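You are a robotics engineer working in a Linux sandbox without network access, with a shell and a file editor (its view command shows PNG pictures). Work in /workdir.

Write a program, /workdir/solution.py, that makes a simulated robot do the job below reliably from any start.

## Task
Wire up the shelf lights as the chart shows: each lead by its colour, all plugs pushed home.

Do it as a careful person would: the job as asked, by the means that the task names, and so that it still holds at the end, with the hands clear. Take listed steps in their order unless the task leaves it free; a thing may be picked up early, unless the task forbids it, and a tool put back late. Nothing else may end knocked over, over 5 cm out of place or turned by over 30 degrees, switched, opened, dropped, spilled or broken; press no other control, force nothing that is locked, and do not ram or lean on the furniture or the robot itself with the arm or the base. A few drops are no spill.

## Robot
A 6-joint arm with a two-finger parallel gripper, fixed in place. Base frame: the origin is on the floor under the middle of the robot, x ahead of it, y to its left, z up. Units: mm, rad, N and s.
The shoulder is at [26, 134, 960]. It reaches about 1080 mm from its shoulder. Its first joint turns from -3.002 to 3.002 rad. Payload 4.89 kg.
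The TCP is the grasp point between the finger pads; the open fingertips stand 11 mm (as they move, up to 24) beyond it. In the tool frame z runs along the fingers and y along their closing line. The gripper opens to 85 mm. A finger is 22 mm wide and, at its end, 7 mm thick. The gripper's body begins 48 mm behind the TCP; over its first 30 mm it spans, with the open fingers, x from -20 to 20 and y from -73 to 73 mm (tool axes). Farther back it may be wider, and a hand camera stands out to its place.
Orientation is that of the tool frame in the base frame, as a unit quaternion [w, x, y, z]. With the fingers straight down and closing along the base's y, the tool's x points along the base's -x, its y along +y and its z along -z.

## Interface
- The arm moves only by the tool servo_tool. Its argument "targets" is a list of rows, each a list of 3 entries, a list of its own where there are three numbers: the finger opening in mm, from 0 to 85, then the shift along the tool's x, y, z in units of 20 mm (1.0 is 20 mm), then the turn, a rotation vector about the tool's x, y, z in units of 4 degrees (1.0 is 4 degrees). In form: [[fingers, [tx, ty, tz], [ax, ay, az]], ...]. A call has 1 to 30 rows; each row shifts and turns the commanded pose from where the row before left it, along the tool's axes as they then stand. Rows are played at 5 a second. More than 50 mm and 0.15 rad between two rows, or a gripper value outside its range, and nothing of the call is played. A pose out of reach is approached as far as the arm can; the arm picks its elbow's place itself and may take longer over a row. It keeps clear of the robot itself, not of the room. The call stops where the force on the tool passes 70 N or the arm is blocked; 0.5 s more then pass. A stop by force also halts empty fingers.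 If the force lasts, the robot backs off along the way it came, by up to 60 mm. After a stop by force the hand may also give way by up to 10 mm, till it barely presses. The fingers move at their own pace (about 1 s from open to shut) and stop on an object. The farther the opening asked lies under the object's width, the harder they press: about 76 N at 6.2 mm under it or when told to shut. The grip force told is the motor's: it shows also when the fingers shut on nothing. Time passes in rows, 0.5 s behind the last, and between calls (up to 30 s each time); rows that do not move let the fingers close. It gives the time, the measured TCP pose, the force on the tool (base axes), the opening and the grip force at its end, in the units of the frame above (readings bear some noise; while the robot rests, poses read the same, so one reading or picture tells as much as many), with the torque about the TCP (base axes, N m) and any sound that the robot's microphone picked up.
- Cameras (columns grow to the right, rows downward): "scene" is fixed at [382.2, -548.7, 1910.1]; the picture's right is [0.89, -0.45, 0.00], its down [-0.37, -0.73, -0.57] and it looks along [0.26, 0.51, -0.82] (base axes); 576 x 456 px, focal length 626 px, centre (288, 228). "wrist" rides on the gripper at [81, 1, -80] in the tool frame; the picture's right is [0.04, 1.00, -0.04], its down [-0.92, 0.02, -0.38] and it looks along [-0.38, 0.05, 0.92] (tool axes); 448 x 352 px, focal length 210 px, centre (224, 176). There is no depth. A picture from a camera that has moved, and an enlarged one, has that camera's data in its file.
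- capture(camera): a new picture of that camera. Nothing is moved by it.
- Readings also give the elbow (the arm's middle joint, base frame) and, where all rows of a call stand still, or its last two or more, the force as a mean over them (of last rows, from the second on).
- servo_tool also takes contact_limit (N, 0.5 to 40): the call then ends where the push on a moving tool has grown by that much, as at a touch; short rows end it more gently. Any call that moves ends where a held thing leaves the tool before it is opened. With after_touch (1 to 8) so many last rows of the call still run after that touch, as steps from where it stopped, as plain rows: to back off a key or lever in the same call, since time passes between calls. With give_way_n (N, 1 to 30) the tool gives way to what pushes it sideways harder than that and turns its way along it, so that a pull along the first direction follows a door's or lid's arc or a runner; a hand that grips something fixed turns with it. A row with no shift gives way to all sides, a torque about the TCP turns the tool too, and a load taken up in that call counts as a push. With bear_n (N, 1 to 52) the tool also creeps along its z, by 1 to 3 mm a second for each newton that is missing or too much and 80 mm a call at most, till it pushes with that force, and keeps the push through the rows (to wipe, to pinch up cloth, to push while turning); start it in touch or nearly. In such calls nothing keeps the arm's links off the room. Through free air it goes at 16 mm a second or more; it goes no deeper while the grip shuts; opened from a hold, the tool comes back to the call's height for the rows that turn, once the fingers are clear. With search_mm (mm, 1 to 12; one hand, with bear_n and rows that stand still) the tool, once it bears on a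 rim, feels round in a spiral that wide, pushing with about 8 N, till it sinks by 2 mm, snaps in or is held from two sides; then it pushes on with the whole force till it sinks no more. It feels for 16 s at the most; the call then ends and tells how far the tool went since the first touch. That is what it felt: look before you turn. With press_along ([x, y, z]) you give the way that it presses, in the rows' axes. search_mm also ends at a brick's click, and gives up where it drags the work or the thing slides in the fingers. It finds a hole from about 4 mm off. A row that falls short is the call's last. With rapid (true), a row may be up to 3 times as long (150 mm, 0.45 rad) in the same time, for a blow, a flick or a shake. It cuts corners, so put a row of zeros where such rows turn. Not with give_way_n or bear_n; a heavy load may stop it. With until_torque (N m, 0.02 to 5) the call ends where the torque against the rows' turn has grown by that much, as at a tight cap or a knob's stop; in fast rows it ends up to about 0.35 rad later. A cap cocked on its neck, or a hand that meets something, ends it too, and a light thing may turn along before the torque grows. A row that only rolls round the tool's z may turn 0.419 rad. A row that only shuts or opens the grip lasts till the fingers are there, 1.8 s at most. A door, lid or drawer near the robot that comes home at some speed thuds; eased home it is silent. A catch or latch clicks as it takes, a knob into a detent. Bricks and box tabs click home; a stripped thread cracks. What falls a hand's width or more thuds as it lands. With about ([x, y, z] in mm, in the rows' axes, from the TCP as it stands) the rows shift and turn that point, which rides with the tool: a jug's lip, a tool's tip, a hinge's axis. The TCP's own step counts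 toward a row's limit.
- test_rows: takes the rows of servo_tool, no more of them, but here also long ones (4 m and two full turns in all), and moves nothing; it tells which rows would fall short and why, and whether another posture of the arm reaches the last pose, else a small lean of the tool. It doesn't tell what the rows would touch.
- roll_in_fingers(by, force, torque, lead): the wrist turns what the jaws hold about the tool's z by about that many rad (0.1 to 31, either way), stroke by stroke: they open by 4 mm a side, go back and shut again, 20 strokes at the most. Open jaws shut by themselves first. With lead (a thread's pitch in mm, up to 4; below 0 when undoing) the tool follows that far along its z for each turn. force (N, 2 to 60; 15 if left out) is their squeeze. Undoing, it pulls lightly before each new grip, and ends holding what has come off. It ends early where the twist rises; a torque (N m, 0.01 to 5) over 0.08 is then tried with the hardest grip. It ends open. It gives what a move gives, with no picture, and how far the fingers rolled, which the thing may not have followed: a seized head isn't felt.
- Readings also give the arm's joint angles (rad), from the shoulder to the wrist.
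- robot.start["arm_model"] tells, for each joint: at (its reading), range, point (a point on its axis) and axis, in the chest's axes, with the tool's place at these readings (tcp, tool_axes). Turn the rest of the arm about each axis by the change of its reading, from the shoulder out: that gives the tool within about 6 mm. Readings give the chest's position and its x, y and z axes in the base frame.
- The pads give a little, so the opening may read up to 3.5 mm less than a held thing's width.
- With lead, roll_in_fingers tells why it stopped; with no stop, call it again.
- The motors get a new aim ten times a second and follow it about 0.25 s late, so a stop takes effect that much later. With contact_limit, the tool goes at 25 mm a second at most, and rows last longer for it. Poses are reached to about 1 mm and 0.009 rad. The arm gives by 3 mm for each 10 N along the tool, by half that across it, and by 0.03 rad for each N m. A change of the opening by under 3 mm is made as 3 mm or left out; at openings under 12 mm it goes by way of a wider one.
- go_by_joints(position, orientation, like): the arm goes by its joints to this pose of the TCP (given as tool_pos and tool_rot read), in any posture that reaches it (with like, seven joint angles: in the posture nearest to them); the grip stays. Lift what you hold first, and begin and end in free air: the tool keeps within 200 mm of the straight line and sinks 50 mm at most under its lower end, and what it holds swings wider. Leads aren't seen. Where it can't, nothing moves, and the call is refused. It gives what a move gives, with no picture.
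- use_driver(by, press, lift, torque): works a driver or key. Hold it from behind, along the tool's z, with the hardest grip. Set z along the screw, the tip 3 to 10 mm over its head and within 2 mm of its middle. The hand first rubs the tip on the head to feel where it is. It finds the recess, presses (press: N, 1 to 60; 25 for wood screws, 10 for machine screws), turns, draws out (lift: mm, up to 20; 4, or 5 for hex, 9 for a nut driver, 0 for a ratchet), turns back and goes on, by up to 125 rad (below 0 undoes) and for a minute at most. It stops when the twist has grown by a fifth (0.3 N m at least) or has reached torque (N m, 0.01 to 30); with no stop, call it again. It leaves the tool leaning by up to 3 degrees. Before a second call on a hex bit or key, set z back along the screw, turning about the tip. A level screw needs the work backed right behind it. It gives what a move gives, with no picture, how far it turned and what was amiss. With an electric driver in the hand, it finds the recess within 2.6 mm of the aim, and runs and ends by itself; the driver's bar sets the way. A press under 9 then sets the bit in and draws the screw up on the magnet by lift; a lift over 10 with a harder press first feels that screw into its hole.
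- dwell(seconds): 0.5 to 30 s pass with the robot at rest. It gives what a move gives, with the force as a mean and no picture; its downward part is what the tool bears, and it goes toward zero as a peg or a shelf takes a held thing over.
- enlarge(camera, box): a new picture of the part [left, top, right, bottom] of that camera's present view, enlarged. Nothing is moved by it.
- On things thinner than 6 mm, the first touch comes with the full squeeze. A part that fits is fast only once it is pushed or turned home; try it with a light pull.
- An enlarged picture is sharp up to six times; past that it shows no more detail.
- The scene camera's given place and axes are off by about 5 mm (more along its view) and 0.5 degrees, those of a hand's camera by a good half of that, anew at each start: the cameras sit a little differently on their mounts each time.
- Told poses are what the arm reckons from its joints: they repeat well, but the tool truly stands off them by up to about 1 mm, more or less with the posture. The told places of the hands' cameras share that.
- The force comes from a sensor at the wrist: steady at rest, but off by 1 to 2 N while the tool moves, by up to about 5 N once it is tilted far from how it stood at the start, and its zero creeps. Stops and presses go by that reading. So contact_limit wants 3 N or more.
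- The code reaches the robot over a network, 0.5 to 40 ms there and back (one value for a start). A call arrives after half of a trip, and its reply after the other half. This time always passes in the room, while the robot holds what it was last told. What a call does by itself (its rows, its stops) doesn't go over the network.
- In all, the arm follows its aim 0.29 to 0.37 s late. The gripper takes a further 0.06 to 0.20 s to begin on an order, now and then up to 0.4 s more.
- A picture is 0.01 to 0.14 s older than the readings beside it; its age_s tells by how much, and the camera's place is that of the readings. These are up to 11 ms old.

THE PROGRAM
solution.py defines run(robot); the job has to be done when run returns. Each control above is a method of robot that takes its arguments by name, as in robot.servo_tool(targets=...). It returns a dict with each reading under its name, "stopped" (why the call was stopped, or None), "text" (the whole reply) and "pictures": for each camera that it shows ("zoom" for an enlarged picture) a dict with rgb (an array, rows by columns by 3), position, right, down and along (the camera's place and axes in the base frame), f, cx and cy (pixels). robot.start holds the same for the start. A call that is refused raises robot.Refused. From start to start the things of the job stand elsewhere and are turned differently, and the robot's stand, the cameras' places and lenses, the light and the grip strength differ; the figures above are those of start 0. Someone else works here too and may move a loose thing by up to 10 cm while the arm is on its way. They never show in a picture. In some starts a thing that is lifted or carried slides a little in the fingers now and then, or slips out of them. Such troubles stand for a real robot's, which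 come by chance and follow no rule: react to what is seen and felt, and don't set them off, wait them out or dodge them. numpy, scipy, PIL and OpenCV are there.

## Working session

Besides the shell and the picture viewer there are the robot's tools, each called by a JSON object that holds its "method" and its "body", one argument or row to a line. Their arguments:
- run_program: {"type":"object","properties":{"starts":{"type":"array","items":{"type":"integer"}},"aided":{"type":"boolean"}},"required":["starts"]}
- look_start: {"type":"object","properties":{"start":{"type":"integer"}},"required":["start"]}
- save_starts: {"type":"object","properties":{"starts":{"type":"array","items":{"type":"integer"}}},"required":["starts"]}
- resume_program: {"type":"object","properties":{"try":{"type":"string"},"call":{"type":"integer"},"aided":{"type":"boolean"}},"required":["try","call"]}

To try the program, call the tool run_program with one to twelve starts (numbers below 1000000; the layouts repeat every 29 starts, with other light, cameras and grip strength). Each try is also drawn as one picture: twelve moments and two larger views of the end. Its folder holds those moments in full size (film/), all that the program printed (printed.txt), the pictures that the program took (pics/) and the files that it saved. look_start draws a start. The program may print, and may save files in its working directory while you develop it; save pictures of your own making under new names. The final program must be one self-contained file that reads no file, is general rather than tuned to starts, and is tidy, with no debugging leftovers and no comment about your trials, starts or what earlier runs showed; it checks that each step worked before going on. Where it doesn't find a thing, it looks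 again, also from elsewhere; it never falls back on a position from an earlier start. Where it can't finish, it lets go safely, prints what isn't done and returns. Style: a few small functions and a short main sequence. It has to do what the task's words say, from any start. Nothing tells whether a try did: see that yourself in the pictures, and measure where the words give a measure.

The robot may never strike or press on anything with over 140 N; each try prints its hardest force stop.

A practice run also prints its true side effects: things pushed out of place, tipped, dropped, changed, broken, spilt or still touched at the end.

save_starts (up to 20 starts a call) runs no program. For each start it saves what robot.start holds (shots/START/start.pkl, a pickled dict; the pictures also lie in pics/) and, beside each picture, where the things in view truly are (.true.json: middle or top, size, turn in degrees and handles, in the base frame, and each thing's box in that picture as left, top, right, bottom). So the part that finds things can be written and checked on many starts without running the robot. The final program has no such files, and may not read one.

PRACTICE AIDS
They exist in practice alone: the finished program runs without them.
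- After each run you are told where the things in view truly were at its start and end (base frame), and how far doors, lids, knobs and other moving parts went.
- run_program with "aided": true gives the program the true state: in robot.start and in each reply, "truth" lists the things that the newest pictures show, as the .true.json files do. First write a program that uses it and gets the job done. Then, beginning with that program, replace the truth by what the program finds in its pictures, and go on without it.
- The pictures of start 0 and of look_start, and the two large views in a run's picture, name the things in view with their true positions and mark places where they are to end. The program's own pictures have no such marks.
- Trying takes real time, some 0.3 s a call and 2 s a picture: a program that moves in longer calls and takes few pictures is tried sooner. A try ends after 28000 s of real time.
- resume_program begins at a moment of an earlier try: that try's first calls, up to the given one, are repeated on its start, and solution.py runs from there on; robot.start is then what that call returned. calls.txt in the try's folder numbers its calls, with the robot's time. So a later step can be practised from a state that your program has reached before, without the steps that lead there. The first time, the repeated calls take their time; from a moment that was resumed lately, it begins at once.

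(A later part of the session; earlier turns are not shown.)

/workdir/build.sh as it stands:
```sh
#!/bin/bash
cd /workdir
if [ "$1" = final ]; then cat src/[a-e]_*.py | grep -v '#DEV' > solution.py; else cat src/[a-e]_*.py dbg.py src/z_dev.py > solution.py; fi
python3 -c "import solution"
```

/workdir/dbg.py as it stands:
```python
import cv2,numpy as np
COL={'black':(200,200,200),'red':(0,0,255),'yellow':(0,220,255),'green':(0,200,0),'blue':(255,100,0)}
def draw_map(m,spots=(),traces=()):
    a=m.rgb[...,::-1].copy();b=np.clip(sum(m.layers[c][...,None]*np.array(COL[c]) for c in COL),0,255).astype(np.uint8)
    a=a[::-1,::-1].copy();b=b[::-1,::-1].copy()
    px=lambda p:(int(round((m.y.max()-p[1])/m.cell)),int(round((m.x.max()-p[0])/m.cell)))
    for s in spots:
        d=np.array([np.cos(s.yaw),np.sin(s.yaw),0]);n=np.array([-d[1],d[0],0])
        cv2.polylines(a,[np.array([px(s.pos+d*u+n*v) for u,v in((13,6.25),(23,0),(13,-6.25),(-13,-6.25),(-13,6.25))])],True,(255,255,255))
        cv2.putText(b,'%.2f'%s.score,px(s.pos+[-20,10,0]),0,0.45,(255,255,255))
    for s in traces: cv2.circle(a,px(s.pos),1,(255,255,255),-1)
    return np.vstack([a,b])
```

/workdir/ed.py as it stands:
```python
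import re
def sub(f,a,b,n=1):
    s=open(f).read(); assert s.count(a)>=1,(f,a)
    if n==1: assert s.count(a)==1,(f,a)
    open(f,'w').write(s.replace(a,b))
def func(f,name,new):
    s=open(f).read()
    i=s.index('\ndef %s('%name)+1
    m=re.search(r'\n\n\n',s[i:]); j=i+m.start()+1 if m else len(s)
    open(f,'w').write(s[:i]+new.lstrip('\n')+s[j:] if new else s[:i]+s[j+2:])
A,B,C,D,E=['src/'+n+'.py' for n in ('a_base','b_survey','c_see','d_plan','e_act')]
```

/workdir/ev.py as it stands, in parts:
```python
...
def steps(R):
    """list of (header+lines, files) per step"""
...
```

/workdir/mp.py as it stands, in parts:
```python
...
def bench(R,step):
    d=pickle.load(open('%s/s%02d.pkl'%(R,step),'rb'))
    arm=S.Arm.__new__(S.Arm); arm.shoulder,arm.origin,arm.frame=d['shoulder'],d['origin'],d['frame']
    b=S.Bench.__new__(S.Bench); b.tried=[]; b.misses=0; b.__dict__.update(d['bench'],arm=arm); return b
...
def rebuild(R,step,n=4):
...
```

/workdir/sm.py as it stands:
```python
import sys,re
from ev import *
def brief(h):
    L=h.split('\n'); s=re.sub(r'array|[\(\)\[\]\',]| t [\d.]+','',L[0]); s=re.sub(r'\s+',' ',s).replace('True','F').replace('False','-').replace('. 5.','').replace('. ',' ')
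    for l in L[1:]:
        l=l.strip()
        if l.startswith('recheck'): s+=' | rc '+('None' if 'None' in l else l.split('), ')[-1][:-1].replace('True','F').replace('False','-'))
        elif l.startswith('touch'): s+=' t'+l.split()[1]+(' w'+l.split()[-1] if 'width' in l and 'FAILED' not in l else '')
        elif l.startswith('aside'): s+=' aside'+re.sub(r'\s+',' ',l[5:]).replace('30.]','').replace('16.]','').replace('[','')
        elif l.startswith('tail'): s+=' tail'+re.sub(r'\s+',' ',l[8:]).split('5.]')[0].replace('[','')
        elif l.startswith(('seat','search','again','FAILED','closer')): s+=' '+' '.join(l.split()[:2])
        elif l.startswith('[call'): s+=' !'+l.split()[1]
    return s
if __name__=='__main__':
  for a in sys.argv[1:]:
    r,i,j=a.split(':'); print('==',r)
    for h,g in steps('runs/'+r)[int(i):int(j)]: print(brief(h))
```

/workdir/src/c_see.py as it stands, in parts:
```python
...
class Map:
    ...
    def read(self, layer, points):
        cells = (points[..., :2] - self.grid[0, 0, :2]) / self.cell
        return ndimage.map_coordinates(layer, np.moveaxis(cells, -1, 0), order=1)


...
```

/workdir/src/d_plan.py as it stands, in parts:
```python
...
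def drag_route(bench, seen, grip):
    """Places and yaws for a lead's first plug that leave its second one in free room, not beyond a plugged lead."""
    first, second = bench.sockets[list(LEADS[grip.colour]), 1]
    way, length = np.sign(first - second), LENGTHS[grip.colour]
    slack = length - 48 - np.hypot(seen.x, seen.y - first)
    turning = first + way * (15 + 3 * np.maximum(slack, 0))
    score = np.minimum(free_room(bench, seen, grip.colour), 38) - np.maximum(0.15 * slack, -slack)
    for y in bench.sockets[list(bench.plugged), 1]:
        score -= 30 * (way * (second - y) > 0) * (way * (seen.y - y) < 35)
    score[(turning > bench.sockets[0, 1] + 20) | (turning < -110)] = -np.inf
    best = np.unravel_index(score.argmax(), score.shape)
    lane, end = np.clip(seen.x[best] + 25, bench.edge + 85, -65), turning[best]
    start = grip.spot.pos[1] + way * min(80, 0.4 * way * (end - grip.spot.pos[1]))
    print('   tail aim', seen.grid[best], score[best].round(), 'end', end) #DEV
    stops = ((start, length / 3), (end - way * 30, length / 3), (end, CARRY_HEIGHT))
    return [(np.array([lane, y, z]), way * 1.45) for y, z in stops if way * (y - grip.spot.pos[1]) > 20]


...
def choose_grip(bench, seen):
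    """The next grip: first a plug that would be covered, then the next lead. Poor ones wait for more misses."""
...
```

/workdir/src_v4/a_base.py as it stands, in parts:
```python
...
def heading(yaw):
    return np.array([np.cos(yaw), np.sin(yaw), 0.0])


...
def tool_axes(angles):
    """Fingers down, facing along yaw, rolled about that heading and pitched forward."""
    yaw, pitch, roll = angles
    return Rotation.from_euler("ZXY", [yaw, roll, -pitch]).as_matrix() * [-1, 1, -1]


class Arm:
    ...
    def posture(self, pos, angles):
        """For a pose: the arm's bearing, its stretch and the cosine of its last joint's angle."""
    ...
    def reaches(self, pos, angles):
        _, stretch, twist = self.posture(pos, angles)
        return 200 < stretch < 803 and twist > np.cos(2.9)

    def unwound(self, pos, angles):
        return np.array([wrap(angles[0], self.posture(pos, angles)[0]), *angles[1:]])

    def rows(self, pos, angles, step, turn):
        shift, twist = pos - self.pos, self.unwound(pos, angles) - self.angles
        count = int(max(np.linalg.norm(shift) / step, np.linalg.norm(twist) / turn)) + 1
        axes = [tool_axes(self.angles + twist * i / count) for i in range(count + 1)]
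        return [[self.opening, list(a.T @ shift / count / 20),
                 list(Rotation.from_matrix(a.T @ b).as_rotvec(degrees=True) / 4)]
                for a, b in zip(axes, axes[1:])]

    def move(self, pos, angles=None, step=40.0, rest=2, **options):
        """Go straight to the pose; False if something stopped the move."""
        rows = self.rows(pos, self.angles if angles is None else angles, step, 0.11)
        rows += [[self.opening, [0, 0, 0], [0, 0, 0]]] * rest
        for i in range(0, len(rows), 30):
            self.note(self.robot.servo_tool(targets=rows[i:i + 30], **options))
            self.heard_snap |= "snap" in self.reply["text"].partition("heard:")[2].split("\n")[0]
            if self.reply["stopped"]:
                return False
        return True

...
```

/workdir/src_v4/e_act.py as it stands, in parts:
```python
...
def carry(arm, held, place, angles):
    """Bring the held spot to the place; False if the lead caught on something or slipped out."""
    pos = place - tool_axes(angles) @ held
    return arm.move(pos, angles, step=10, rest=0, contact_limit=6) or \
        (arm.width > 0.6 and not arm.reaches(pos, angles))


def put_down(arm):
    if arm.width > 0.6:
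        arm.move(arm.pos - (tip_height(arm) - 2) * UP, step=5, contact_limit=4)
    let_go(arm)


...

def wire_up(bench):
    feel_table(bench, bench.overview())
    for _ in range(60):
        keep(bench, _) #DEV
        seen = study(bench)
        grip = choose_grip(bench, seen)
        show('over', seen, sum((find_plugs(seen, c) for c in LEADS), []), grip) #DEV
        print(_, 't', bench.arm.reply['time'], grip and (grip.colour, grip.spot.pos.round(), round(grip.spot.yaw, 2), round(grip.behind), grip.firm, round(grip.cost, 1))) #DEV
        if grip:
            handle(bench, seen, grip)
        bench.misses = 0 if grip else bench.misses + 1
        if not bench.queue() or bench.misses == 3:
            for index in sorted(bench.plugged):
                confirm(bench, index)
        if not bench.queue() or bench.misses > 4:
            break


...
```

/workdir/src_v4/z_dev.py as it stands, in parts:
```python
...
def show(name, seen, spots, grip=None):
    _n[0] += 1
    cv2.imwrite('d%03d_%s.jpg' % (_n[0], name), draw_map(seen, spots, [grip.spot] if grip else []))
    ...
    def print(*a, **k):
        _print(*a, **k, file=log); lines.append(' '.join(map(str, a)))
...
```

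```bash
cd /workdir && python3 sm.py 032_start18:0:60 032_start26:0:60 032_start24:0:60 032_start22:0:60 032_start27:0:60 032_start21:0:60 | sed 's/seat 0 seat 1 seat 2.*//'
```

```text
== 032_start18
0 black -184 170 2.29 0 F 0.1 | rc 0.94, F t0.1 w12.8 tail -46. 900.  !89 seat 0
1 black -114 464 4.7 0 F 0.7 | rc 0.86, F t3.6 w12.4 aside -165. 480.  4.66
2 black -166 485 4.34 0 F 0.0 | rc 0.83, F t-0.2 w12.8 seat 1
3 red -99 270 1.89 0 F 0.7 | rc 0.98, F t3.7 w12.4 aside -125. 270.  1.92
4 red -127 271 1.95 0 F 0.0 | rc 0.98, F t-0.2 w12.4 tail -114. 742.  seat 2
5 red -124 425 4.52 102 - 1.0 | rc None FAILED take
6 red -119 448 4.51 126 - 1.6 | rc None FAILED take
7 red -112 325 4.91 0 - 2.1 | rc 0.97, - t3.2 w12.8 aside -65. 320.  4.92
8 red -69 323 5.1 0 F 0.0 | rc 0.97, F t-0.1 w12.8 seat 3
9 blue -130 340 4.23 0 F 0.2 | rc None FAILED take
10 blue -116 388 5.23 54 - 1.0 | rc 0.98, - t-0.1 w3.2 aside -185. 510.  -1.04
11 blue -190 449 4.45 0 F 0.0 | rc 0.99, F t-0.2 w13.6 tail -153. 329.  seat 9
12 green -54 -28 0.54 96 - -2.0 | rc 0.92, - t-0.1 w3.6 aside -145. -100.  0.65
13 blue -198 277 1.73 0 F 0.0 | rc None FAILED take
14 blue -192 234 1.67 42 - 1.0 | rc 1.0, - t0.1 w2.8 aside -115. 230.  3.03
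15 blue -142 297 1.93 0 F 0.0 | rc 0.99, F t-0.1 w12.4 seat 6
16 green -25 -54 -0.12 0 F 0.0 | rc 0.96, F t-0.1 w13.6 tail  -79. -245.  seat 8
17 green -126 269 1.92 0 F 0.0 | rc 0.97, F t0.2 w13.2 seat 5 closer [-38. !479
18 yellow -83 386 4.71 0 F 0.0 | rc 0.98, F t-0.2 w12.4 tail  -70. -106.  seat 7
19 yellow -116 418 1.15 42 - 1.0 | rc 0.99, - t-0.1 w2.8 aside -135. 380.  1.13
20 yellow -121 414 1.07 0 F 0.1 | rc 0.97, F t-0.3 w12.8 seat 4 
== 032_start26
0 black -158 204 1.57 0 F 0.0 | rc 0.9, F t-0.1 w12.1 tail -77. 451.  !101 !102 !103 !105 !106 !107 search snap FAILED insert !113 closer [-65.
1 black -65 671 1.13 0 F 0.1 | rc 0.84, F t-0.1 w12.1 tail -77. 451.  !140 seat 0
2 black -114 463 5.18 0 F 0.7 | rc 0.95, F t3.6 w12.5 aside -96. 460.  5.16
3 black -127 539 4.75 84 - 1.0 | rc 0.82, - t0.1 w6.2 aside -86. 600.  -2.19
4 black -78 489 5.19 0 F 0.0 | rc 0.97, F t-0.0 w12.5 seat 1
5 red -109 211 1.58 42 - 1.0 | rc 1.0, - t-0.1 w2.7 aside -106. 150.  1.63
6 red -108 193 1.6 0 F 0.0 | rc 0.99, F t0.0 w12.1 tail -136. 729.  seat 2
7 red -108 330 4.42 0 F 0.7 | rc 0.98, F t3.5 w12.1 aside -76. 330.  4.43
8 red -75 331 4.58 0 F 0.1 | rc 0.99, F t-0.1 w12.1 seat 3
9 blue -136 264 4.74 0 F 0.7 | rc 0.98, F t3.5 w12.5 aside -156. 300.  4.74
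10 blue -157 301 4.65 0 F 0.0 | rc 0.96, F t-0.0 w12.1 tail -78. 386.  seat 9
11 blue -124 381 1.65 0 F 0.0 | rc 1.0, F t-0.2 w12.9 seat 6
12 green -131 235 4.67 0 F 0.0 | rc 0.98, F t-0.2 w12.1 tail  69. -247.  seat 8
13 green -92 419 1.23 0 F 0.1 | rc 0.9, F t-0.0 w12.1 seat 5
14 yellow -35 381 4.62 0 - 1.3 | rc 1.0, F t9.0 w0.0 FAILED take
15 yellow -33 380 4.64 0 - 2.7 | rc 1.0, - t0.9 w12.5 aside -66. 380.  4.61
16 yellow -65 380 4.58 0 F 0.0 | rc 1.0, F t-0.0 w12.1 tail -147. -77.  seat 7
17 yellow -107 490 1.32 0 F 0.7 | rc 0.94, F t3.3 w11.7 aside -66. 490.  1.32
18 yellow -62 490 1.24 0 F 0.2 | rc 1.0, F t-0.1 w12.1 !545 FAILED carry
19 yellow -122 410 1.13 54 - 1.0 | rc 1.0, - t-0.2 w2.7 aside -146. 340.  1.24
20 yellow -129 390 0.84 0 F 0.0 | rc 1.0, F t-0.0 w12.1 seat 4 
== 032_start24
0 black -165 201 1.6 0 F 0.0 | rc 0.88, F t-0.1 w12.0 tail -151. 492.  seat 0
1 black -159 470 4.55 0 F 0.0 | rc 0.88, F t0.0 w12.0 seat 1
2 red -56 182 1.36 102 - 1.0 | rc 1.0, - t-0.2 w3.2 aside -106. 60.  1.17
3 red -65 158 1.08 0 F 0.7 | rc None FAILED take
4 red -93 99 1.21 66 - 1.0 | rc 1.0, - t0.0 w2.8 aside -116. 20.  1.29
5 red -93 84 1.18 0 F 0.4 | rc 0.99, F t-0.1 w12.5 tail -134. 730.  seat 2
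6 red -145 328 4.77 0 F 0.0 | rc 1.0, F t0.2 w12.0 seat 3
7 blue -84 305 4.55 0 F 0.7 | rc 0.99, F t3.5 w12.0 aside -116. 330.  4.56
8 blue -115 330 4.45 0 F 0.1 | rc 0.98, F t0.0 w12.0 tail -154. 359.  seat 9
9 blue -76 368 1.2 0 F 0.7 | rc 0.99, F t3.5 w12.5 aside -116. 330.  1.21
10 blue -132 289 1.22 42 - 1.0 | rc 1.0, - t-0.1 w2.4 aside -146. 260.  1.12
11 blue -128 296 1.07 0 F 0.0 | rc 0.99, F t0.1 w12.0 seat 6
12 green -75 99 4.66 0 F 0.1 | rc 1.0, F t0.1 w12.0 tail -154. -180.  seat 8
13 green -102 406 1.75 0 F 0.7 | rc 1.0, F t3.5 w12.0 aside -126. 390.  1.73
14 green -126 390 1.72 0 F 0.7 | rc 0.99, F t2.6 w12.0 aside -156. 380.  1.71
15 green -156 380 1.66 0 F 0.7 | rc 1.0, F t2.1 w12.0 seat 5
16 yellow -154 286 4.2 0 F 0.0 | rc 1.0, F t-0.2 w12.0 tail -150. -76.  seat 7
17 yellow -106 483 1.3 0 F 0.2 | rc 0.98, F t0.0 w12.5 !495 FAILED carry
18 yellow -121 420 1.2 42 - 1.0 | rc 1.0, - t-0.1 w2.4 aside -146. 360.  1.19
19 yellow -132 398 1.02 0 F 0.1 | rc 0.99, F t-0.1 w12.5 seat 4 
== 032_start22
0 black -41 90 2.23 0 F 0.9 | rc 0.94, F t1.4 w13.1 tail -119. 871.  seat 0
1 black -115 443 4.98 0 F 0.7 | rc 0.92, F t3.7 w12.7 aside -94. 440.  4.96
2 black -94 445 4.89 0 F 0.0 | rc 0.92, F t-0.0 w13.1 seat 1
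3 red -70 211 1.34 0 F 0.1 | rc 0.97, F t-0.1 w12.7 tail -73. 759.  seat 2
4 red -103 318 4.92 0 F 0.7 | rc 0.96, F t3.2 w13.1 aside -74. 320.  4.92
5 red -74 321 5.04 0 F 0.0 | rc 0.93, F t-0.2 w13.1 seat 3
6 blue -158 356 4.69 0 F 0.0 | rc 0.99, F t-0.1 w12.7 tail -153. 329.  seat 9
7 blue -139 342 1.39 0 F 0.1 | rc 0.98, F t-0.2 w12.7 seat 6
8 green -111 110 4.45 0 F 0.2 | rc 0.94, F t-0.1 w12.7 tail  -75. -246.  seat 8
9 green -107 435 1.34 0 F 0.1 | rc None FAILED take
10 green -113 394 1.54 42 - 1.0 | rc 1.0, - t-0.1 w2.5 aside -114. 360.  1.55
11 green -108 413 1.25 0 F 0.1 | rc 0.94, F t-0.1 w12.7 seat 5
12 yellow -55 392 4.42 0 F 0.2 | rc 0.94, F t-0.1 w12.7 tail -111. -94.  seat 7
13 yellow -107 491 1.38 0 F 0.1 | rc 0.91, F t-0.2 w13.1 !427 FAILED carry
14 yellow -114 399 0.84 42 - 1.0 | rc 0.98, - t-0.2 w2.1 aside -144. 350.  1.01
15 yellow -125 382 0.93 0 F 0.0 | rc 0.94, F t-0.2 w12.7 seat 4 
== 032_start27
0 black -197 161 1.26 0 F 0.0 | rc 0.9, F t0.1 w12.0 tail -83. 890.  seat 0
1 black -98 462 5.01 0 F 0.0 | rc 0.84, F t0.1 w12.0 seat 1
2 red -66 212 1.79 0 F 0.0 | rc 0.99, F t0.1 w12.0 tail -80. 758.  seat 2
3 red -105 323 4.84 0 F 0.7 | rc 1.0, F t3.8 w12.8 aside -76. 330.  4.84
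4 red -75 330 4.95 0 F 0.3 | rc 0.99, F t0.1 w12.0 seat 3
5 yellow -45 306 4.35 0 - -2.1 | rc 0.99, F t-0.0 w12.4 aside -66. 240.  4.34
6 blue -191 319 4.52 0 F 0.0 | rc 0.99, F t0.3 w12.0 tail -153. 363.  seat 9
7 blue -129 373 1.39 0 F 0.2 | rc 0.99, F t-0.0 w12.4 seat 6
8 green -136 24 4.63 0 F 0.0 | rc 1.0, F t0.3 w12.0 tail  -79. -245.  seat 8
9 green -104 427 1.34 0 F 0.1 | rc 0.96, F t0.2 w12.4 seat 5
10 yellow -64 240 4.4 0 F 0.1 | rc 0.98, F t0.3 w12.4 tail  -89. -101.  seat 7 closer [-91.
11 yellow -91 505 1.44 0 F 0.4 | rc 0.93, F t-0.1 w12.8 !396 FAILED carry
12 yellow -122 405 1.11 66 - 1.0 | rc None FAILED take
13 yellow -131 383 1.27 90 - 1.0 | rc None FAILED take
14 yellow -137 360 1.3 114 - 1.0 | rc 0.8, - t0.2 w2.7 aside -156. 270.  1.36 closer [-133.
15 yellow -131 379 0.97 0 F 0.0 | rc 0.93, F t0.3 w12.4 seat 4 
== 032_start21
0 red -48 142 1.14 102 - -2.0 | rc 1.0, - t-0.3 w3.1 aside -115. 10.  1.09
1 black -163 158 2.23 0 F 0.0 | rc 0.93, F t-0.4 w12.4 tail -79. 891.  seat 0
2 black -104 441 4.96 0 F 0.7 | rc 0.93, F t3.5 w12.8 aside -145. 480.  4.98
3 black -146 480 4.94 0 F 0.0 | rc 0.89, F t-0.2 w12.4 seat 1
4 red -72 111 0.97 0 F 0.2 | rc 0.99, F t-0.5 w12.4 tail -93. 323.  seat 2
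5 red -81 331 5.23 0 F 0.0 | rc 0.97, F t-0.1 w12.8 seat 3
6 blue -163 408 3.94 0 F 0.1 | rc 0.99, F t-0.2 w12.4 tail -138. 369.  seat 9
7 blue -129 373 1.38 0 F 0.1 | rc 0.99, F t0.1 w12.4 seat 6
8 green -104 145 3.88 0 F 0.1 | rc 0.98, F t-0.1 w12.8 tail -128. -230.  seat 8
9 green -43 426 1.71 0 F 0.9 | rc 0.98, - t0.0 w13.2 aside -115. 410.  1.73
10 green -116 410 1.76 0 F 0.0 | rc 0.98, F t-0.3 w12.8 seat 5
11 yellow -78 380 4.31 0 F 0.2 | rc 0.84, F t-0.3 w12.4 tail -110. -94.  seat 7
12 yellow -97 496 1.34 0 F 0.1 | rc 0.75, F t-0.2 w12.8 !408 FAILED carry
13 yellow -105 400 0.75 42 - 1.0 | rc 0.99, - t-0.3 w1.9 aside -135. 350.  1.01
14 yellow -117 382 0.88 0 F 0.0 | rc 0.79, F t-0.4 w12.8 seat 4 
```

```bash
cd /workdir && cat > e1.py <<'E'
from ed import *
s=open(A).read(); a=s.index('    def rows('); b=s.index('    def move(')
open(A,'w').write(s[:a]+'''    def drawn_in(self, pos, angles):
        bearing, stretch, _ = self.posture(pos, angles)
        return pos - max(0, stretch - 810) * heading(bearing)

    def rows(self, pos, angles, step):
        """Servo rows along a straight line, which bows inward where the arm is too short for it."""
        shift, twist = pos - self.pos, self.unwound(pos, angles) - self.angles
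        length = np.linalg.norm(shift)
        shares = np.linspace(0, 1, int(max(length / step, length / 45 + np.linalg.norm(twist) / 0.12)) + 2)
        axes = [tool_axes(self.angles + twist * share) for share in shares]
        places = [self.drawn_in(self.pos + shift * share, self.angles + twist * share) for share in shares[1:]]
        return [[self.opening, list(a.T @ move / 20), list(Rotation.from_matrix(a.T @ b).as_rotvec(degrees=True) / 4)]
                for a, b, move in zip(axes, axes[1:], np.diff([self.pos, *places], axis=0))]

'''+s[b:])
sub(A,"else angles, step, 0.11)","else angles, step)")
sub(A,'"""Go straight to the pose;','"""Go to the pose;')
sub(E,'''    pos = place - tool_axes(angles) @ held
    return arm.move(pos, angles, step=10, rest=0, contact_limit=6) or \\
        (arm.width > 0.6 and not arm.reaches(pos, angles))
''','''    return arm.move(place - tool_axes(angles) @ held, angles, step=10, rest=0, contact_limit=6)
''')
sub(D,"score[(turning > bench.sockets[0, 1] + 20) | (turning < -110)] = -np.inf","score[(way * (seen.y - first) > 0) | (turning > bench.sockets[0, 1] + 20) | (turning < -110)] = -np.inf")
sub(E,'''    wire_up(bench)
    show(''','''    try:
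        wire_up(bench)
    except robot.Refused as refusal:
        print(f"The robot refused a call: {refusal}")
        put_down(arm)
    show(''')
E
python3 e1.py && ./build.sh && cat > t7.py <<'E'
from mp import *
from ev import steps
for r in (21,22,27,0):
    R='runs/032_start%d'%r
    for k,(h,g) in enumerate(steps(R)):
        if 'tail' in h and 'FAILED' not in h:
            b,m=rebuild(R,k); g=S.choose_grip(b,m)
            if g: print(r,g.colour,end=''); S.drag_route(b,m,g)
b=bench('runs/032_start0',1); a=b.arm; a.opening=0
a.pos=np.array([-65,300,110.]); a.angles=np.array([1.45,0,0]); r=a.rows(np.array([-65,800,110.]),(-1,0.3,0.3),40); print(len(r),max(np.linalg.norm(x[1])*20 for x in r),max(np.radians(np.linalg.norm(x[2])*4) for x in r)); print(a.rows(a.pos,a.angles,40))
E
python3 t7.py; python3 -c "print([(n,n%29) for n in (2001,2003,2005,2006,2008,2027,50002,50009,50015,777001,777013)])"
```

```text
21 black   tail aim [-141.  484.    5.] 38.0 end 685.7619827879316
21 red   tail aim [-93. 323.   5.] 38.0 end 552.737544836654
21 blue   tail aim [-138.  369.    5.] 38.0 end -15.118026197200948
21 green   tail aim [-153.  412.    5.] 37.0 end 65.40616617657331
21 yellow   tail aim [-153.  412.    5.] 30.0 end 27.1892234465098
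22 black   tail aim [-74. 448.   5.] 33.0 end 685.8460133706275
22 red   tail aim [-72. 314.   5.] 38.0 end 551.6824624286324
22 blue   tail aim [-153.  329.    5.] 32.0 end -108.49184660839586
22 green   tail aim [-152.  413.    5.] 37.0 end 66.98253587904424
22 yellow   tail aim [-152.  413.    5.] 30.0 end 28.42674774418012
27 black   tail aim [-67. 447.   5.] 33.0 end 686.2233307590761
27 red   tail aim [-72. 347.   5.] 33.0 end 642.0908540774889
27 blue   tail aim [-153.  363.    5.] 38.0 end -15.220832811815
27 green   tail aim [-154.  410.    5.] 37.0 end 61.33371453494273
27 yellow   tail aim [-154.  410.    5.] 30.0 end 24.073423908853755
0 black   tail aim [-158.  498.    5.] 32.0 end 685.8338718502811
0 red   tail aim [-77. 317.   5.] 38.0 end 553.039455181948
0 blue   tail aim [-164.  358.    5.] 27.0 end -15.670240787950036
0 green   tail aim [-153.  411.    5.] 37.0 end 62.959520772254834
0 yellow   tail aim [-153.  411.    5.] 30.0 end 24.961070463429735
32 15.625000000000007 0.08034498239456425
[[0, [0.0, 0.0, 0.0], [0.0, 0.0, -3.9612078952861056e-15]]]
[(2001, 0), (2003, 2), (2005, 4), (2006, 5), (2008, 7), (2027, 26), (50002, 6), (50009, 13), (50015, 19), (777001, 4), (777013, 16)]
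```

{"method": "run_program", "body": {
  "starts": [2001,2003,2005,2006,2008,2027,50002,50009,50015,777013,777018,777024]
}}

```text
start 2001: the program ran to its end; ended at 895 s after 447 calls; force stops 0; side effects: none; picture: runs/033_start2001/film.png
truly, at the start (base frame, mm): black lead middle [643.0, -43.0, 747.0]; black plug middle [663.0, 96.0, 750.0], turned 164.0 degrees; black plug middle [615.0, -181.0, 750.0], turned -8.0 degrees; red lead middle [737.0, -4.0, 749.0]; red plug middle [793.0, 123.0, 751.0], turned -106.0 degrees; red plug middle [732.0, -140.0, 750.0], turned -171.0 degrees; yellow lead middle [781.0, 397.0, 747.0]; yellow plug middle [774.0, 573.0, 750.0], turned -166.0 degrees; yellow plug middle [759.0, 218.0, 750.0], turned 11.0 degrees; green lead middle [708.0, 179.0, 747.0]; green plug middle [712.0, 368.0, 750.0], turned 165.0 degrees; green plug middle [783.0, 0.0, 750.0], turned 28.0 degrees; blue lead middle [694.0, 492.0, 747.0]; blue plug middle [659.0, 709.0, 750.0], turned 9.0 degrees; blue plug middle [677.0, 290.0, 751.0], turned 135.0 degrees
truly, at the end (base frame, mm): black lead middle [754.0, 532.0, 770.0]; black plug middle [832.0, 573.0, 779.0], turned 86.0 degrees; black plug middle [826.0, 485.0, 779.0], turned -95.0 degrees; red lead middle [744.0, 397.0, 771.0]; red plug middle [823.0, 441.0, 779.0], turned -85.0 degrees; red plug middle [816.0, 349.0, 779.0], turned -90.0 degrees; yellow lead middle [721.0, 207.0, 766.0]; yellow plug middle [813.0, 301.0, 779.0], turned -95.0 degrees; yellow plug middle [798.0, 104.0, 779.0], turned -119.0 degrees; green lead middle [719.0, 142.0, 760.0]; green plug middle [810.0, 259.0, 779.0], turned -93.0 degrees; green plug middle [791.0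, 4.0, 779.0], turned 144.0 degrees; blue lead middle [715.0, 61.0, 761.0]; blue plug middle [784.0, -96.0, 779.0], turned 48.0 degrees; blue plug middle [807.0, 217.0, 779.0], turned 88.0 degrees; wiring chart middle [1062.0, 144.0, 878.0], turned -85.0 degrees
All ten plugs are home. failed steps 0 aside 3

start 2003: the program ran to its end; ended at 1189 s after 655 calls; force stops 0; side effects: none; picture: runs/033_start2003/film.png
truly, at the start (base frame, mm): black lead middle [708.0, 91.0, 743.0]; black plug middle [708.0, 231.0, 746.0], turned -109.0 degrees; black plug middle [716.0, -50.0, 745.0], turned 9.0 degrees; red lead middle [653.0, 215.0, 742.0]; red plug middle [654.0, 354.0, 746.0], turned 179.0 degrees; red plug middle [671.0, 80.0, 745.0], turned -7.0 degrees; yellow lead middle [552.0, 579.0, 742.0]; yellow plug middle [557.0, 729.0, 745.0], turned -123.0 degrees; yellow plug middle [542.0, 412.0, 745.0], turned -153.0 degrees; green lead middle [636.0, 336.0, 742.0]; green plug middle [549.0, 517.0, 745.0], turned 34.0 degrees; green plug middle [723.0, 155.0, 745.0], turned 51.0 degrees; blue lead middle [527.0, 439.0, 742.0]; blue plug middle [486.0, 645.0, 745.0], turned -6.0 degrees; blue plug middle [581.0, 248.0, 745.0], turned -28.0 degrees
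truly, at the end (base frame, mm): red lead middle [578.0, 548.0, 765.0]; red plug middle [636.0, 618.0, 774.0], turned 106.0 degrees; red plug middle [657.0, 528.0, 774.0], turned 77.0 degrees; yellow lead middle [608.0, 370.0, 757.0]; yellow plug middle [668.0, 482.0, 774.0], turned 140.0 degrees; yellow plug middle [712.0, 289.0, 774.0], turned 115.0 degrees; green lead middle [628.0, 297.0, 756.0]; green plug middle [678.0, 441.0, 774.0], turned -75.0 degrees; green plug middle [735.0, 191.0, 774.0], turned 75.0 degrees; blue lead middle [642.0, 228.0, 755.0]; blue plug middle [687.0, 400.0, 774.0], turned -78.0 degrees; blue plug middle [757.0, 94.0, 774.0], turned 115.0 degrees
Not done: a plug has not snapped home on these leads: black. failed steps 2 aside 6

start 2005: the program ran to its end; ended at 1529 s after 735 calls; force stops 0; side effects: none; picture: runs/033_start2005/film.png
truly, at the start (base frame, mm): black lead middle [519.0, 42.0, 747.0]; black plug middle [512.0, 179.0, 750.0], turned 1.0 degrees; black plug middle [484.0, -91.0, 750.0], turned 152.0 degrees; red lead middle [624.0, 202.0, 747.0]; red plug middle [643.0, 339.0, 750.0], turned 2.0 degrees; red plug middle [584.0, 68.0, 750.0], turned 171.0 degrees; yellow lead middle [630.0, 619.0, 748.0]; yellow plug middle [586.0, 795.0, 750.0], turned 19.0 degrees; yellow plug middle [658.0, 440.0, 750.0], turned 178.0 degrees; green lead middle [565.0, 336.0, 746.0]; green plug middle [551.0, 526.0, 750.0], turned -16.0 degrees; green plug middle [561.0, 149.0, 750.0], turned 156.0 degrees; blue lead middle [630.0, 468.0, 746.0]; blue plug middle [665.0, 686.0, 750.0], turned 170.0 degrees; blue plug middle [619.0, 248.0, 750.0], turned 2.0 degrees
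truly, at the end (base frame, mm): black lead middle [592.0, 692.0, 768.0]; black plug middle [668.0, 736.0, 779.0], turned 88.0 degrees; black plug middle [666.0, 649.0, 779.0], turned 84.0 degrees; red lead middle [586.0, 560.0, 780.0]; red plug middle [665.0, 603.0, 779.0], turned -140.0 degrees; red plug middle [662.0, 514.0, 779.0], turned -92.0 degrees; yellow lead middle [573.0, 367.0, 763.0]; yellow plug middle [661.0, 465.0, 779.0], turned -92.0 degrees; yellow plug middle [655.0, 266.0, 779.0], turned -101.0 degrees; green lead middle [572.0, 299.0, 760.0]; green plug middle [659.0, 421.0, 779.0], turned 56.0 degrees; green plug middle [652.0, 166.0, 779.0], turned -105.0 degrees; blue lead middle [572.0, 221.0, 762.0]; blue plug middle [658.0, 378.0, 779.0], turned -91.0 degrees; blue plug middle [649.0, 66.0, 779.0], turned 100.0 degrees; wiring chart middle [896.0, 419.0, 886.0], turned -92.0 degrees
All ten plugs are home. failed steps 1 aside 16

start 2006: the program ran to its end; ended at 986 s after 474 calls; force stops 0; side effects: none; picture: runs/033_start2006/film.png
truly, at the start (base frame, mm): black lead middle [560.0, -9.0, 741.0]; black plug middle [557.0, 131.0, 744.0], turned 170.0 degrees; black plug middle [559.0, -149.0, 744.0], turned 5.0 degrees; red lead middle [637.0, 129.0, 741.0]; red plug middle [678.0, 262.0, 744.0], turned -20.0 degrees; red plug middle [640.0, -7.0, 744.0], turned -173.0 degrees; yellow lead middle [615.0, 529.0, 740.0]; yellow plug middle [650.0, 686.0, 744.0], turned -50.0 degrees; yellow plug middle [665.0, 362.0, 744.0], turned -171.0 degrees; green lead middle [588.0, 246.0, 742.0]; green plug middle [618.0, 443.0, 744.0], turned -5.0 degrees; green plug middle [536.0, 56.0, 745.0], turned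 -100.0 degrees; blue lead middle [568.0, 470.0, 740.0]; blue plug middle [577.0, 690.0, 744.0], turned 3.0 degrees; blue plug middle [531.0, 255.0, 744.0], turned 170.0 degrees
truly, at the end (base frame, mm): black lead middle [681.0, 574.0, 797.0]; black plug middle [707.0, 548.0, 772.0], turned -87.0 degrees; black plug middle [705.0, 638.0, 772.0], turned -82.0 degrees; red lead middle [637.0, 453.0, 764.0]; red plug middle [709.0, 506.0, 772.0], turned 9.0 degrees; red plug middle [713.0, 411.0, 772.0], turned -81.0 degrees; yellow lead middle [634.0, 260.0, 756.0]; yellow plug middle [714.0, 365.0, 772.0], turned -88.0 degrees; yellow plug middle [721.0, 167.0, 772.0], turned -119.0 degrees; green lead middle [638.0, 195.0, 755.0]; green plug middle [716.0, 324.0, 772.0], turned -91.0 degrees; green plug middle [724.0, 68.0, 772.0], turned 125.0 degrees; blue lead middle [643.0, 125.0, 753.0]; blue plug middle [717.0, 283.0, 772.0], turned -90.0 degrees; blue plug middle [728.0, -32.0, 772.0], turned -166.0 degrees; wiring chart middle [979.0, 371.0, 860.0], turned -92.0 degrees
All ten plugs are home. failed steps 1 aside 3

start 2008: the program ran to its end; ended at 1236 s after 612 calls; force stops 0; side effects: none; picture: runs/033_start2008/film.png
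truly, at the start (base frame, mm): black lead middle [749.0, -124.0, 735.0]; black plug middle [677.0, -21.0, 738.0], turned -126.0 degrees; black plug middle [736.0, -252.0, 738.0], turned -27.0 degrees; red lead middle [799.0, -138.0, 735.0]; red plug middle [769.0, -2.0, 738.0], turned 11.0 degrees; red plug middle [865.0, -256.0, 738.0], turned -141.0 degrees; yellow lead middle [792.0, 427.0, 735.0]; yellow plug middle [816.0, 598.0, 738.0], turned 2.0 degrees; yellow plug middle [830.0, 274.0, 739.0], turned -62.0 degrees; green lead middle [762.0, 286.0, 738.0]; green plug middle [734.0, 472.0, 739.0], turned -79.0 degrees; green plug middle [712.0, 97.0, 738.0], turned -12.0 degrees; blue lead middle [808.0, 319.0, 735.0]; blue plug middle [839.0, 533.0, 738.0], turned -17.0 degrees; blue plug middle [826.0, 102.0, 738.0], turned 0.0 degrees
truly, at the end (base frame, mm): black lead middle [809.0, 490.0, 757.0]; black plug middle [889.0, 529.0, 767.0], turned 82.0 degrees; black plug middle [877.0, 440.0, 766.0], turned -101.0 degrees; red lead middle [791.0, 356.0, 758.0]; red plug middle [871.0, 398.0, 766.0], turned -48.0 degrees; red plug middle [859.0, 304.0, 766.0], turned -98.0 degrees; yellow lead middle [757.0, 160.0, 755.0]; yellow plug middle [852.0, 258.0, 767.0], turned -99.0 degrees; yellow plug middle [826.0, 62.0, 767.0], turned 6.0 degrees; green lead middle [751.0, 110.0, 748.0]; green plug middle [847.0, 218.0, 766.0], turned 51.0 degrees; green plug middle [811.0, -36.0, 766.0], turned 171.0 degrees; blue lead middle [741.0, 31.0, 747.0]; blue plug middle [841.0, 177.0, 767.0], turned -97.0 degrees; blue plug middle [799.0, -136.0, 766.0], turned -171.0 degrees; wiring chart middle [1111.0, 211.0, 859.0], turned -94.0 degrees
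All ten plugs are home. failed steps 1 aside 6

start 2027: the program ran to its end; ended at 1126 s after 573 calls; force stops 1, the hardest at 70 N; side effects: none; picture: runs/033_start2027/film.png
truly, at the start (base frame, mm): black lead middle [617.0, -99.0, 748.0]; black plug middle [651.0, 37.0, 751.0], turned -10.0 degrees; black plug middle [588.0, -234.0, 751.0], turned 174.0 degrees; red lead middle [689.0, -68.0, 748.0]; red plug middle [704.0, 67.0, 751.0], turned 160.0 degrees; red plug middle [702.0, -201.0, 751.0], turned -10.0 degrees; yellow lead middle [856.0, 354.0, 747.0]; yellow plug middle [832.0, 524.0, 751.0], turned 30.0 degrees; yellow plug middle [810.0, 185.0, 751.0], turned 158.0 degrees; green lead middle [719.0, 194.0, 747.0]; green plug middle [768.0, 388.0, 751.0], turned -4.0 degrees; green plug middle [669.0, 0.0, 751.0], turned 154.0 degrees; blue lead middle [721.0, 292.0, 747.0]; blue plug middle [741.0, 512.0, 751.0], turned 3.0 degrees; blue plug middle [680.0, 76.0, 751.0], turned 4.0 degrees
truly, at the end (base frame, mm): black lead middle [811.0, 433.0, 769.0]; black plug middle [895.0, 462.0, 779.0], turned 76.0 degrees; black plug middle [874.0, 374.0, 779.0], turned -60.0 degrees; red lead middle [783.0, 295.0, 769.0]; red plug middle [866.0, 332.0, 779.0], turned 53.0 degrees; red plug middle [846.0, 240.0, 779.0], turned 59.0 degrees; yellow lead middle [732.0, 117.0, 764.0]; yellow plug middle [836.0, 195.0, 779.0], turned -108.0 degrees; yellow plug middle [792.0, 2.0, 779.0], turned -136.0 degrees; green lead middle [720.0, 50.0, 760.0]; green plug middle [827.0, 154.0, 779.0], turned -94.0 degrees; green plug middle [771.0, -96.0, 779.0], turned 168.0 degrees; blue lead middle [703.0, -23.0, 762.0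]; blue plug middle [816.0, 114.0, 779.0], turned -95.0 degrees; blue plug middle [749.0, -194.0, 779.0], turned -126.0 degrees; wiring chart middle [1088.0, 163.0, 885.0], turned -110.0 degrees
All ten plugs are home. failed steps 3 aside 6

start 50002: the program ran to its end; ended at 1122 s after 550 calls; force stops 0; side effects: none; picture: runs/033_start50002/film.png
truly, at the start (base frame, mm): black lead middle [699.0, -109.0, 738.0]; black plug middle [731.0, 12.0, 739.0], turned 178.0 degrees; black plug middle [593.0, -182.0, 740.0], turned -130.0 degrees; red lead middle [707.0, -83.0, 738.0]; red plug middle [756.0, 47.0, 739.0], turned -13.0 degrees; red plug middle [657.0, -206.0, 739.0], turned -173.0 degrees; yellow lead middle [809.0, 315.0, 736.0]; yellow plug middle [850.0, 488.0, 739.0], turned -18.0 degrees; yellow plug middle [759.0, 142.0, 739.0], turned 157.0 degrees; green lead middle [707.0, 219.0, 736.0]; green plug middle [694.0, 409.0, 739.0], turned 23.0 degrees; green plug middle [620.0, 68.0, 739.0], turned -53.0 degrees; blue lead middle [758.0, 418.0, 737.0]; blue plug middle [782.0, 609.0, 739.0], turned 33.0 degrees; blue plug middle [657.0, 232.0, 739.0], turned 176.0 degrees
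truly, at the end (base frame, mm): black lead middle [820.0, 514.0, 753.0]; black plug middle [880.0, 450.0, 768.0], turned 75.0 degrees; black plug middle [903.0, 536.0, 768.0], turned -102.0 degrees; red lead middle [784.0, 386.0, 758.0]; red plug middle [868.0, 408.0, 768.0], turned -10.0 degrees; red plug middle [845.0, 319.0, 768.0], turned -104.0 degrees; yellow lead middle [728.0, 186.0, 751.0]; yellow plug middle [833.0, 272.0, 768.0], turned -104.0 degrees; yellow plug middle [782.0, 81.0, 768.0], turned -120.0 degrees; green lead middle [708.0, 131.0, 753.0]; green plug middle [821.0, 232.0, 768.0], turned -97.0 degrees; green plug middle [757.0, -16.0, 768.0], turned 114.0 degrees; blue lead middle [692.0, 63.0, 750.0]; blue plug middle [811.0, 190.0, 768.0], turned -99.0 degrees; blue plug middle [731.0, -112.0, 768.0], turned -119.0 degrees
All ten plugs are home. failed steps 0 aside 6

start 50009: the program ran to its end; ended at 1147 s after 590 calls; force stops 0; side effects: none; picture: runs/033_start50009/film.png
truly, at the start (base frame, mm): black lead middle [563.0, 12.0, 736.0]; black plug middle [515.0, 137.0, 740.0], turned -155.0 degrees; black plug middle [532.0, -115.0, 740.0], turned -35.0 degrees; red lead middle [617.0, -22.0, 736.0]; red plug middle [610.0, 115.0, 740.0], turned -164.0 degrees; red plug middle [584.0, -158.0, 740.0], turned -13.0 degrees; yellow lead middle [545.0, 406.0, 736.0]; yellow plug middle [609.0, 560.0, 740.0], turned -46.0 degrees; yellow plug middle [595.0, 264.0, 740.0], turned 56.0 degrees; green lead middle [459.0, 291.0, 736.0]; green plug middle [469.0, 469.0, 740.0], turned -22.0 degrees; green plug middle [566.0, 135.0, 740.0], turned -134.0 degrees; blue lead middle [563.0, 487.0, 737.0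]; blue plug middle [508.0, 693.0, 740.0], turned -148.0 degrees; blue plug middle [623.0, 279.0, 740.0], turned 30.0 degrees
truly, at the end (base frame, mm): black lead middle [549.0, 555.0, 760.0]; black plug middle [622.0, 609.0, 768.0], turned -47.0 degrees; black plug middle [627.0, 521.0, 769.0], turned -69.0 degrees; red lead middle [556.0, 425.0, 760.0]; red plug middle [629.0, 476.0, 769.0], turned 90.0 degrees; red plug middle [634.0, 386.0, 769.0], turned -87.0 degrees; yellow lead middle [563.0, 224.0, 752.0]; yellow plug middle [637.0, 337.0, 769.0], turned -98.0 degrees; yellow plug middle [648.0, 139.0, 769.0], turned -22.0 degrees; green lead middle [564.0, 164.0, 751.0]; green plug middle [639.0, 294.0, 769.0], turned -74.0 degrees; green plug middle [653.0, 39.0, 768.0], turned -134.0 degrees; blue lead middle [563.0, 89.0, 756.0]; blue plug middle [640.0, 250.0, 769.0], turned -133.0 degrees; blue plug middle [658.0, -60.0, 768.0], turned 104.0 degrees; wiring chart middle [909.0, 285.0, 857.0], turned -96.0 degrees
All ten plugs are home. failed steps 2 aside 5

start 50015: the program ran to its end; ended at 1062 s after 559 calls; force stops 0; side effects: none; picture: runs/033_start50015/film.png
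truly, at the start (base frame, mm): black lead middle [460.0, 53.0, 749.0]; black plug middle [473.0, 187.0, 753.0], turned -4.0 degrees; black plug middle [503.0, -51.0, 753.0], turned -121.0 degrees; red lead middle [637.0, 68.0, 750.0]; red plug middle [602.0, 198.0, 753.0], turned -139.0 degrees; red plug middle [632.0, -71.0, 753.0], turned -12.0 degrees; yellow lead middle [494.0, 519.0, 749.0]; yellow plug middle [515.0, 686.0, 753.0], turned -30.0 degrees; yellow plug middle [515.0, 346.0, 753.0], turned -9.0 degrees; green lead middle [544.0, 236.0, 749.0]; green plug middle [612.0, 410.0, 753.0], turned -39.0 degrees; green plug middle [572.0, 44.0, 753.0], turned -163.0 degrees; blue lead middle [437.0, 629.0, 749.0]; blue plug middle [478.0, 828.0, 753.0], turned -51.0 degrees; blue plug middle [507.0, 429.0, 753.0], turned -138.0 degrees
truly, at the end (base frame, mm): black lead middle [550.0, 659.0, 763.0]; black plug middle [618.0, 704.0, 782.0], turned -78.0 degrees; black plug middle [623.0, 616.0, 782.0], turned -88.0 degrees; red lead middle [567.0, 542.0, 807.0]; red plug middle [624.0, 571.0, 782.0], turned 94.0 degrees; red plug middle [629.0, 481.0, 782.0], turned -87.0 degrees; yellow lead middle [552.0, 328.0, 766.0]; yellow plug middle [632.0, 432.0, 782.0], turned -89.0 degrees; yellow plug middle [641.0, 234.0, 782.0], turned 100.0 degrees; green lead middle [556.0, 259.0, 764.0]; green plug middle [634.0, 389.0, 782.0], turned -64.0 degrees; green plug middle [646.0, 134.0, 782.0], turned -125.0 degrees; blue lead middle [561.0, 185.0, 763.0]; blue plug middle [636.0, 346.0, 782.0], turned -55.0 degrees; blue plug middle [652.0, 34.0, 782.0], turned -96.0 degrees
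All ten plugs are home. failed steps 0 aside 4

start 777013: the program ran to its end; ended at 1041 s after 529 calls; force stops 0; side effects: none; picture: runs/033_start777013/film.png
truly, at the start (base frame, mm): black lead middle [670.0, -213.0, 742.0]; black plug middle [713.0, -81.0, 745.0], turned -22.0 degrees; black plug middle [697.0, -338.0, 745.0], turned -142.0 degrees; red lead middle [726.0, -148.0, 742.0]; red plug middle [714.0, -23.0, 745.0], turned 43.0 degrees; red plug middle [701.0, -283.0, 745.0], turned -3.0 degrees; yellow lead middle [754.0, 299.0, 742.0]; yellow plug middle [817.0, 453.0, 745.0], turned -46.0 degrees; yellow plug middle [743.0, 126.0, 745.0], turned 164.0 degrees; green lead middle [677.0, 212.0, 742.0]; green plug middle [741.0, 402.0, 745.0], turned -18.0 degrees; green plug middle [641.0, 16.0, 745.0], turned -178.0 degrees; blue lead middle [679.0, 337.0, 743.0]; blue plug middle [708.0, 554.0, 745.0], turned -15.0 degrees; blue plug middle [611.0, 135.0, 745.0], turned 148.0 degrees
truly, at the end (base frame, mm): black lead middle [766.0, 438.0, 766.0]; black plug middle [850.0, 470.0, 774.0], turned 73.0 degrees; black plug middle [834.0, 384.0, 775.0], turned -75.0 degrees; red lead middle [742.0, 303.0, 764.0]; red plug middle [826.0, 339.0, 775.0], turned -78.0 degrees; red plug middle [809.0, 252.0, 775.0], turned -102.0 degrees; yellow lead middle [699.0, 123.0, 758.0]; yellow plug middle [800.0, 203.0, 775.0], turned -101.0 degrees; yellow plug middle [763.0, 8.0, 775.0], turned -110.0 degrees; green lead middle [686.0, 53.0, 757.0]; green plug middle [792.0, 160.0, 775.0], turned -96.0 degrees; green plug middle [745.0, -91.0, 775.0], turned -128.0 degrees; blue lead middle [674.0, -19.0, 755.0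]; blue plug middle [784.0, 117.0, 775.0], turned -99.0 degrees; blue plug middle [726.0, -189.0, 774.0], turned -114.0 degrees
All ten plugs are home. failed steps 0 aside 4

start 777018: the program ran to its end; ended at 893 s after 443 calls; force stops 0; side effects: none; picture: runs/033_start777018/film.png
truly, at the start (base frame, mm): black lead middle [623.0, -109.0, 753.0]; black plug middle [599.0, 17.0, 756.0], turned -160.0 degrees; black plug middle [553.0, -212.0, 756.0], turned -56.0 degrees; red lead middle [700.0, -58.0, 753.0]; red plug middle [764.0, 65.0, 756.0], turned 153.0 degrees; red plug middle [691.0, -188.0, 756.0], turned 20.0 degrees; yellow lead middle [762.0, 380.0, 753.0]; yellow plug middle [784.0, 559.0, 756.0], turned 174.0 degrees; yellow plug middle [721.0, 203.0, 756.0], turned -10.0 degrees; green lead middle [740.0, 139.0, 753.0]; green plug middle [800.0, 313.0, 756.0], turned -167.0 degrees; green plug middle [642.0, -30.0, 757.0], turned -36.0 degrees; blue lead middle [738.0, 429.0, 753.0]; blue plug middle [775.0, 637.0, 756.0], turned -27.0 degrees; blue plug middle [648.0, 264.0, 756.0], turned 107.0 degrees
truly, at the end (base frame, mm): black lead middle [769.0, 455.0, 775.0]; black plug middle [853.0, 488.0, 785.0], turned 74.0 degrees; black plug middle [835.0, 401.0, 785.0], turned 99.0 degrees; red lead middle [742.0, 327.0, 776.0]; red plug middle [826.0, 358.0, 785.0], turned -98.0 degrees; red plug middle [806.0, 269.0, 785.0], turned -103.0 degrees; yellow lead middle [692.0, 142.0, 770.0]; yellow plug middle [796.0, 222.0, 785.0], turned -104.0 degrees; yellow plug middle [753.0, 28.0, 785.0], turned 106.0 degrees; green lead middle [682.0, 80.0, 769.0]; green plug middle [786.0, 180.0, 785.0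], turned 79.0 degrees; green plug middle [731.0, -69.0, 785.0], turned 81.0 degrees; blue lead middle [663.0, 4.0, 767.0]; blue plug middle [777.0, 138.0, 785.0], turned -101.0 degrees; blue plug middle [709.0, -167.0, 785.0], turned -111.0 degrees
All ten plugs are home. failed steps 1 aside 2

start 777024: the program ran to its end; ended at 876 s after 453 calls; force stops 0; side effects: none; picture: runs/033_start777024/film.png
truly, at the start (base frame, mm): black lead middle [585.0, -95.0, 739.0]; black plug middle [590.0, 37.0, 742.0], turned 151.0 degrees; black plug middle [639.0, -222.0, 742.0], turned 37.0 degrees; red lead middle [752.0, -90.0, 739.0]; red plug middle [702.0, 29.0, 742.0], turned -138.0 degrees; red plug middle [718.0, -217.0, 742.0], turned -40.0 degrees; yellow lead middle [789.0, 329.0, 739.0]; yellow plug middle [717.0, 479.0, 742.0], turned -137.0 degrees; yellow plug middle [759.0, 162.0, 742.0], turned -23.0 degrees; green lead middle [675.0, 89.0, 739.0]; green plug middle [715.0, 286.0, 742.0], turned 0.0 degrees; green plug middle [634.0, -107.0, 742.0], turned 156.0 degrees; blue lead middle [677.0, 404.0, 739.0]; blue plug middle [731.0, 614.0, 742.0], turned -28.0 degrees; blue plug middle [616.0, 196.0, 742.0], turned 157.0 degrees
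truly, at the end (base frame, mm): black lead middle [757.0, 484.0, 763.0]; black plug middle [836.0, 521.0, 771.0], turned 83.0 degrees; black plug middle [825.0, 432.0, 771.0], turned -57.0 degrees; red lead middle [740.0, 346.0, 762.0]; red plug middle [820.0, 389.0, 771.0], turned -66.0 degrees; red plug middle [808.0, 297.0, 771.0], turned -79.0 degrees; yellow lead middle [708.0, 152.0, 753.0]; yellow plug middle [802.0, 250.0, 772.0], turned -172.0 degrees; yellow plug middle [778.0, 53.0, 771.0], turned 68.0 degrees; green lead middle [698.0, 94.0, 756.0]; green plug middle [797.0, 208.0, 771.0], turned -111.0 degrees; green plug middle [765.0, -46.0, 771.0], turned -92.0 degrees; blue lead middle [692.0, 24.0, 754.0]; blue plug middle [792.0, 166.0, 770.0], turned 74.0 degrees; blue plug middle [753.0, -145.0, 771.0], turned -148.0 degrees
All ten plugs are home. failed steps 0 aside 1
```

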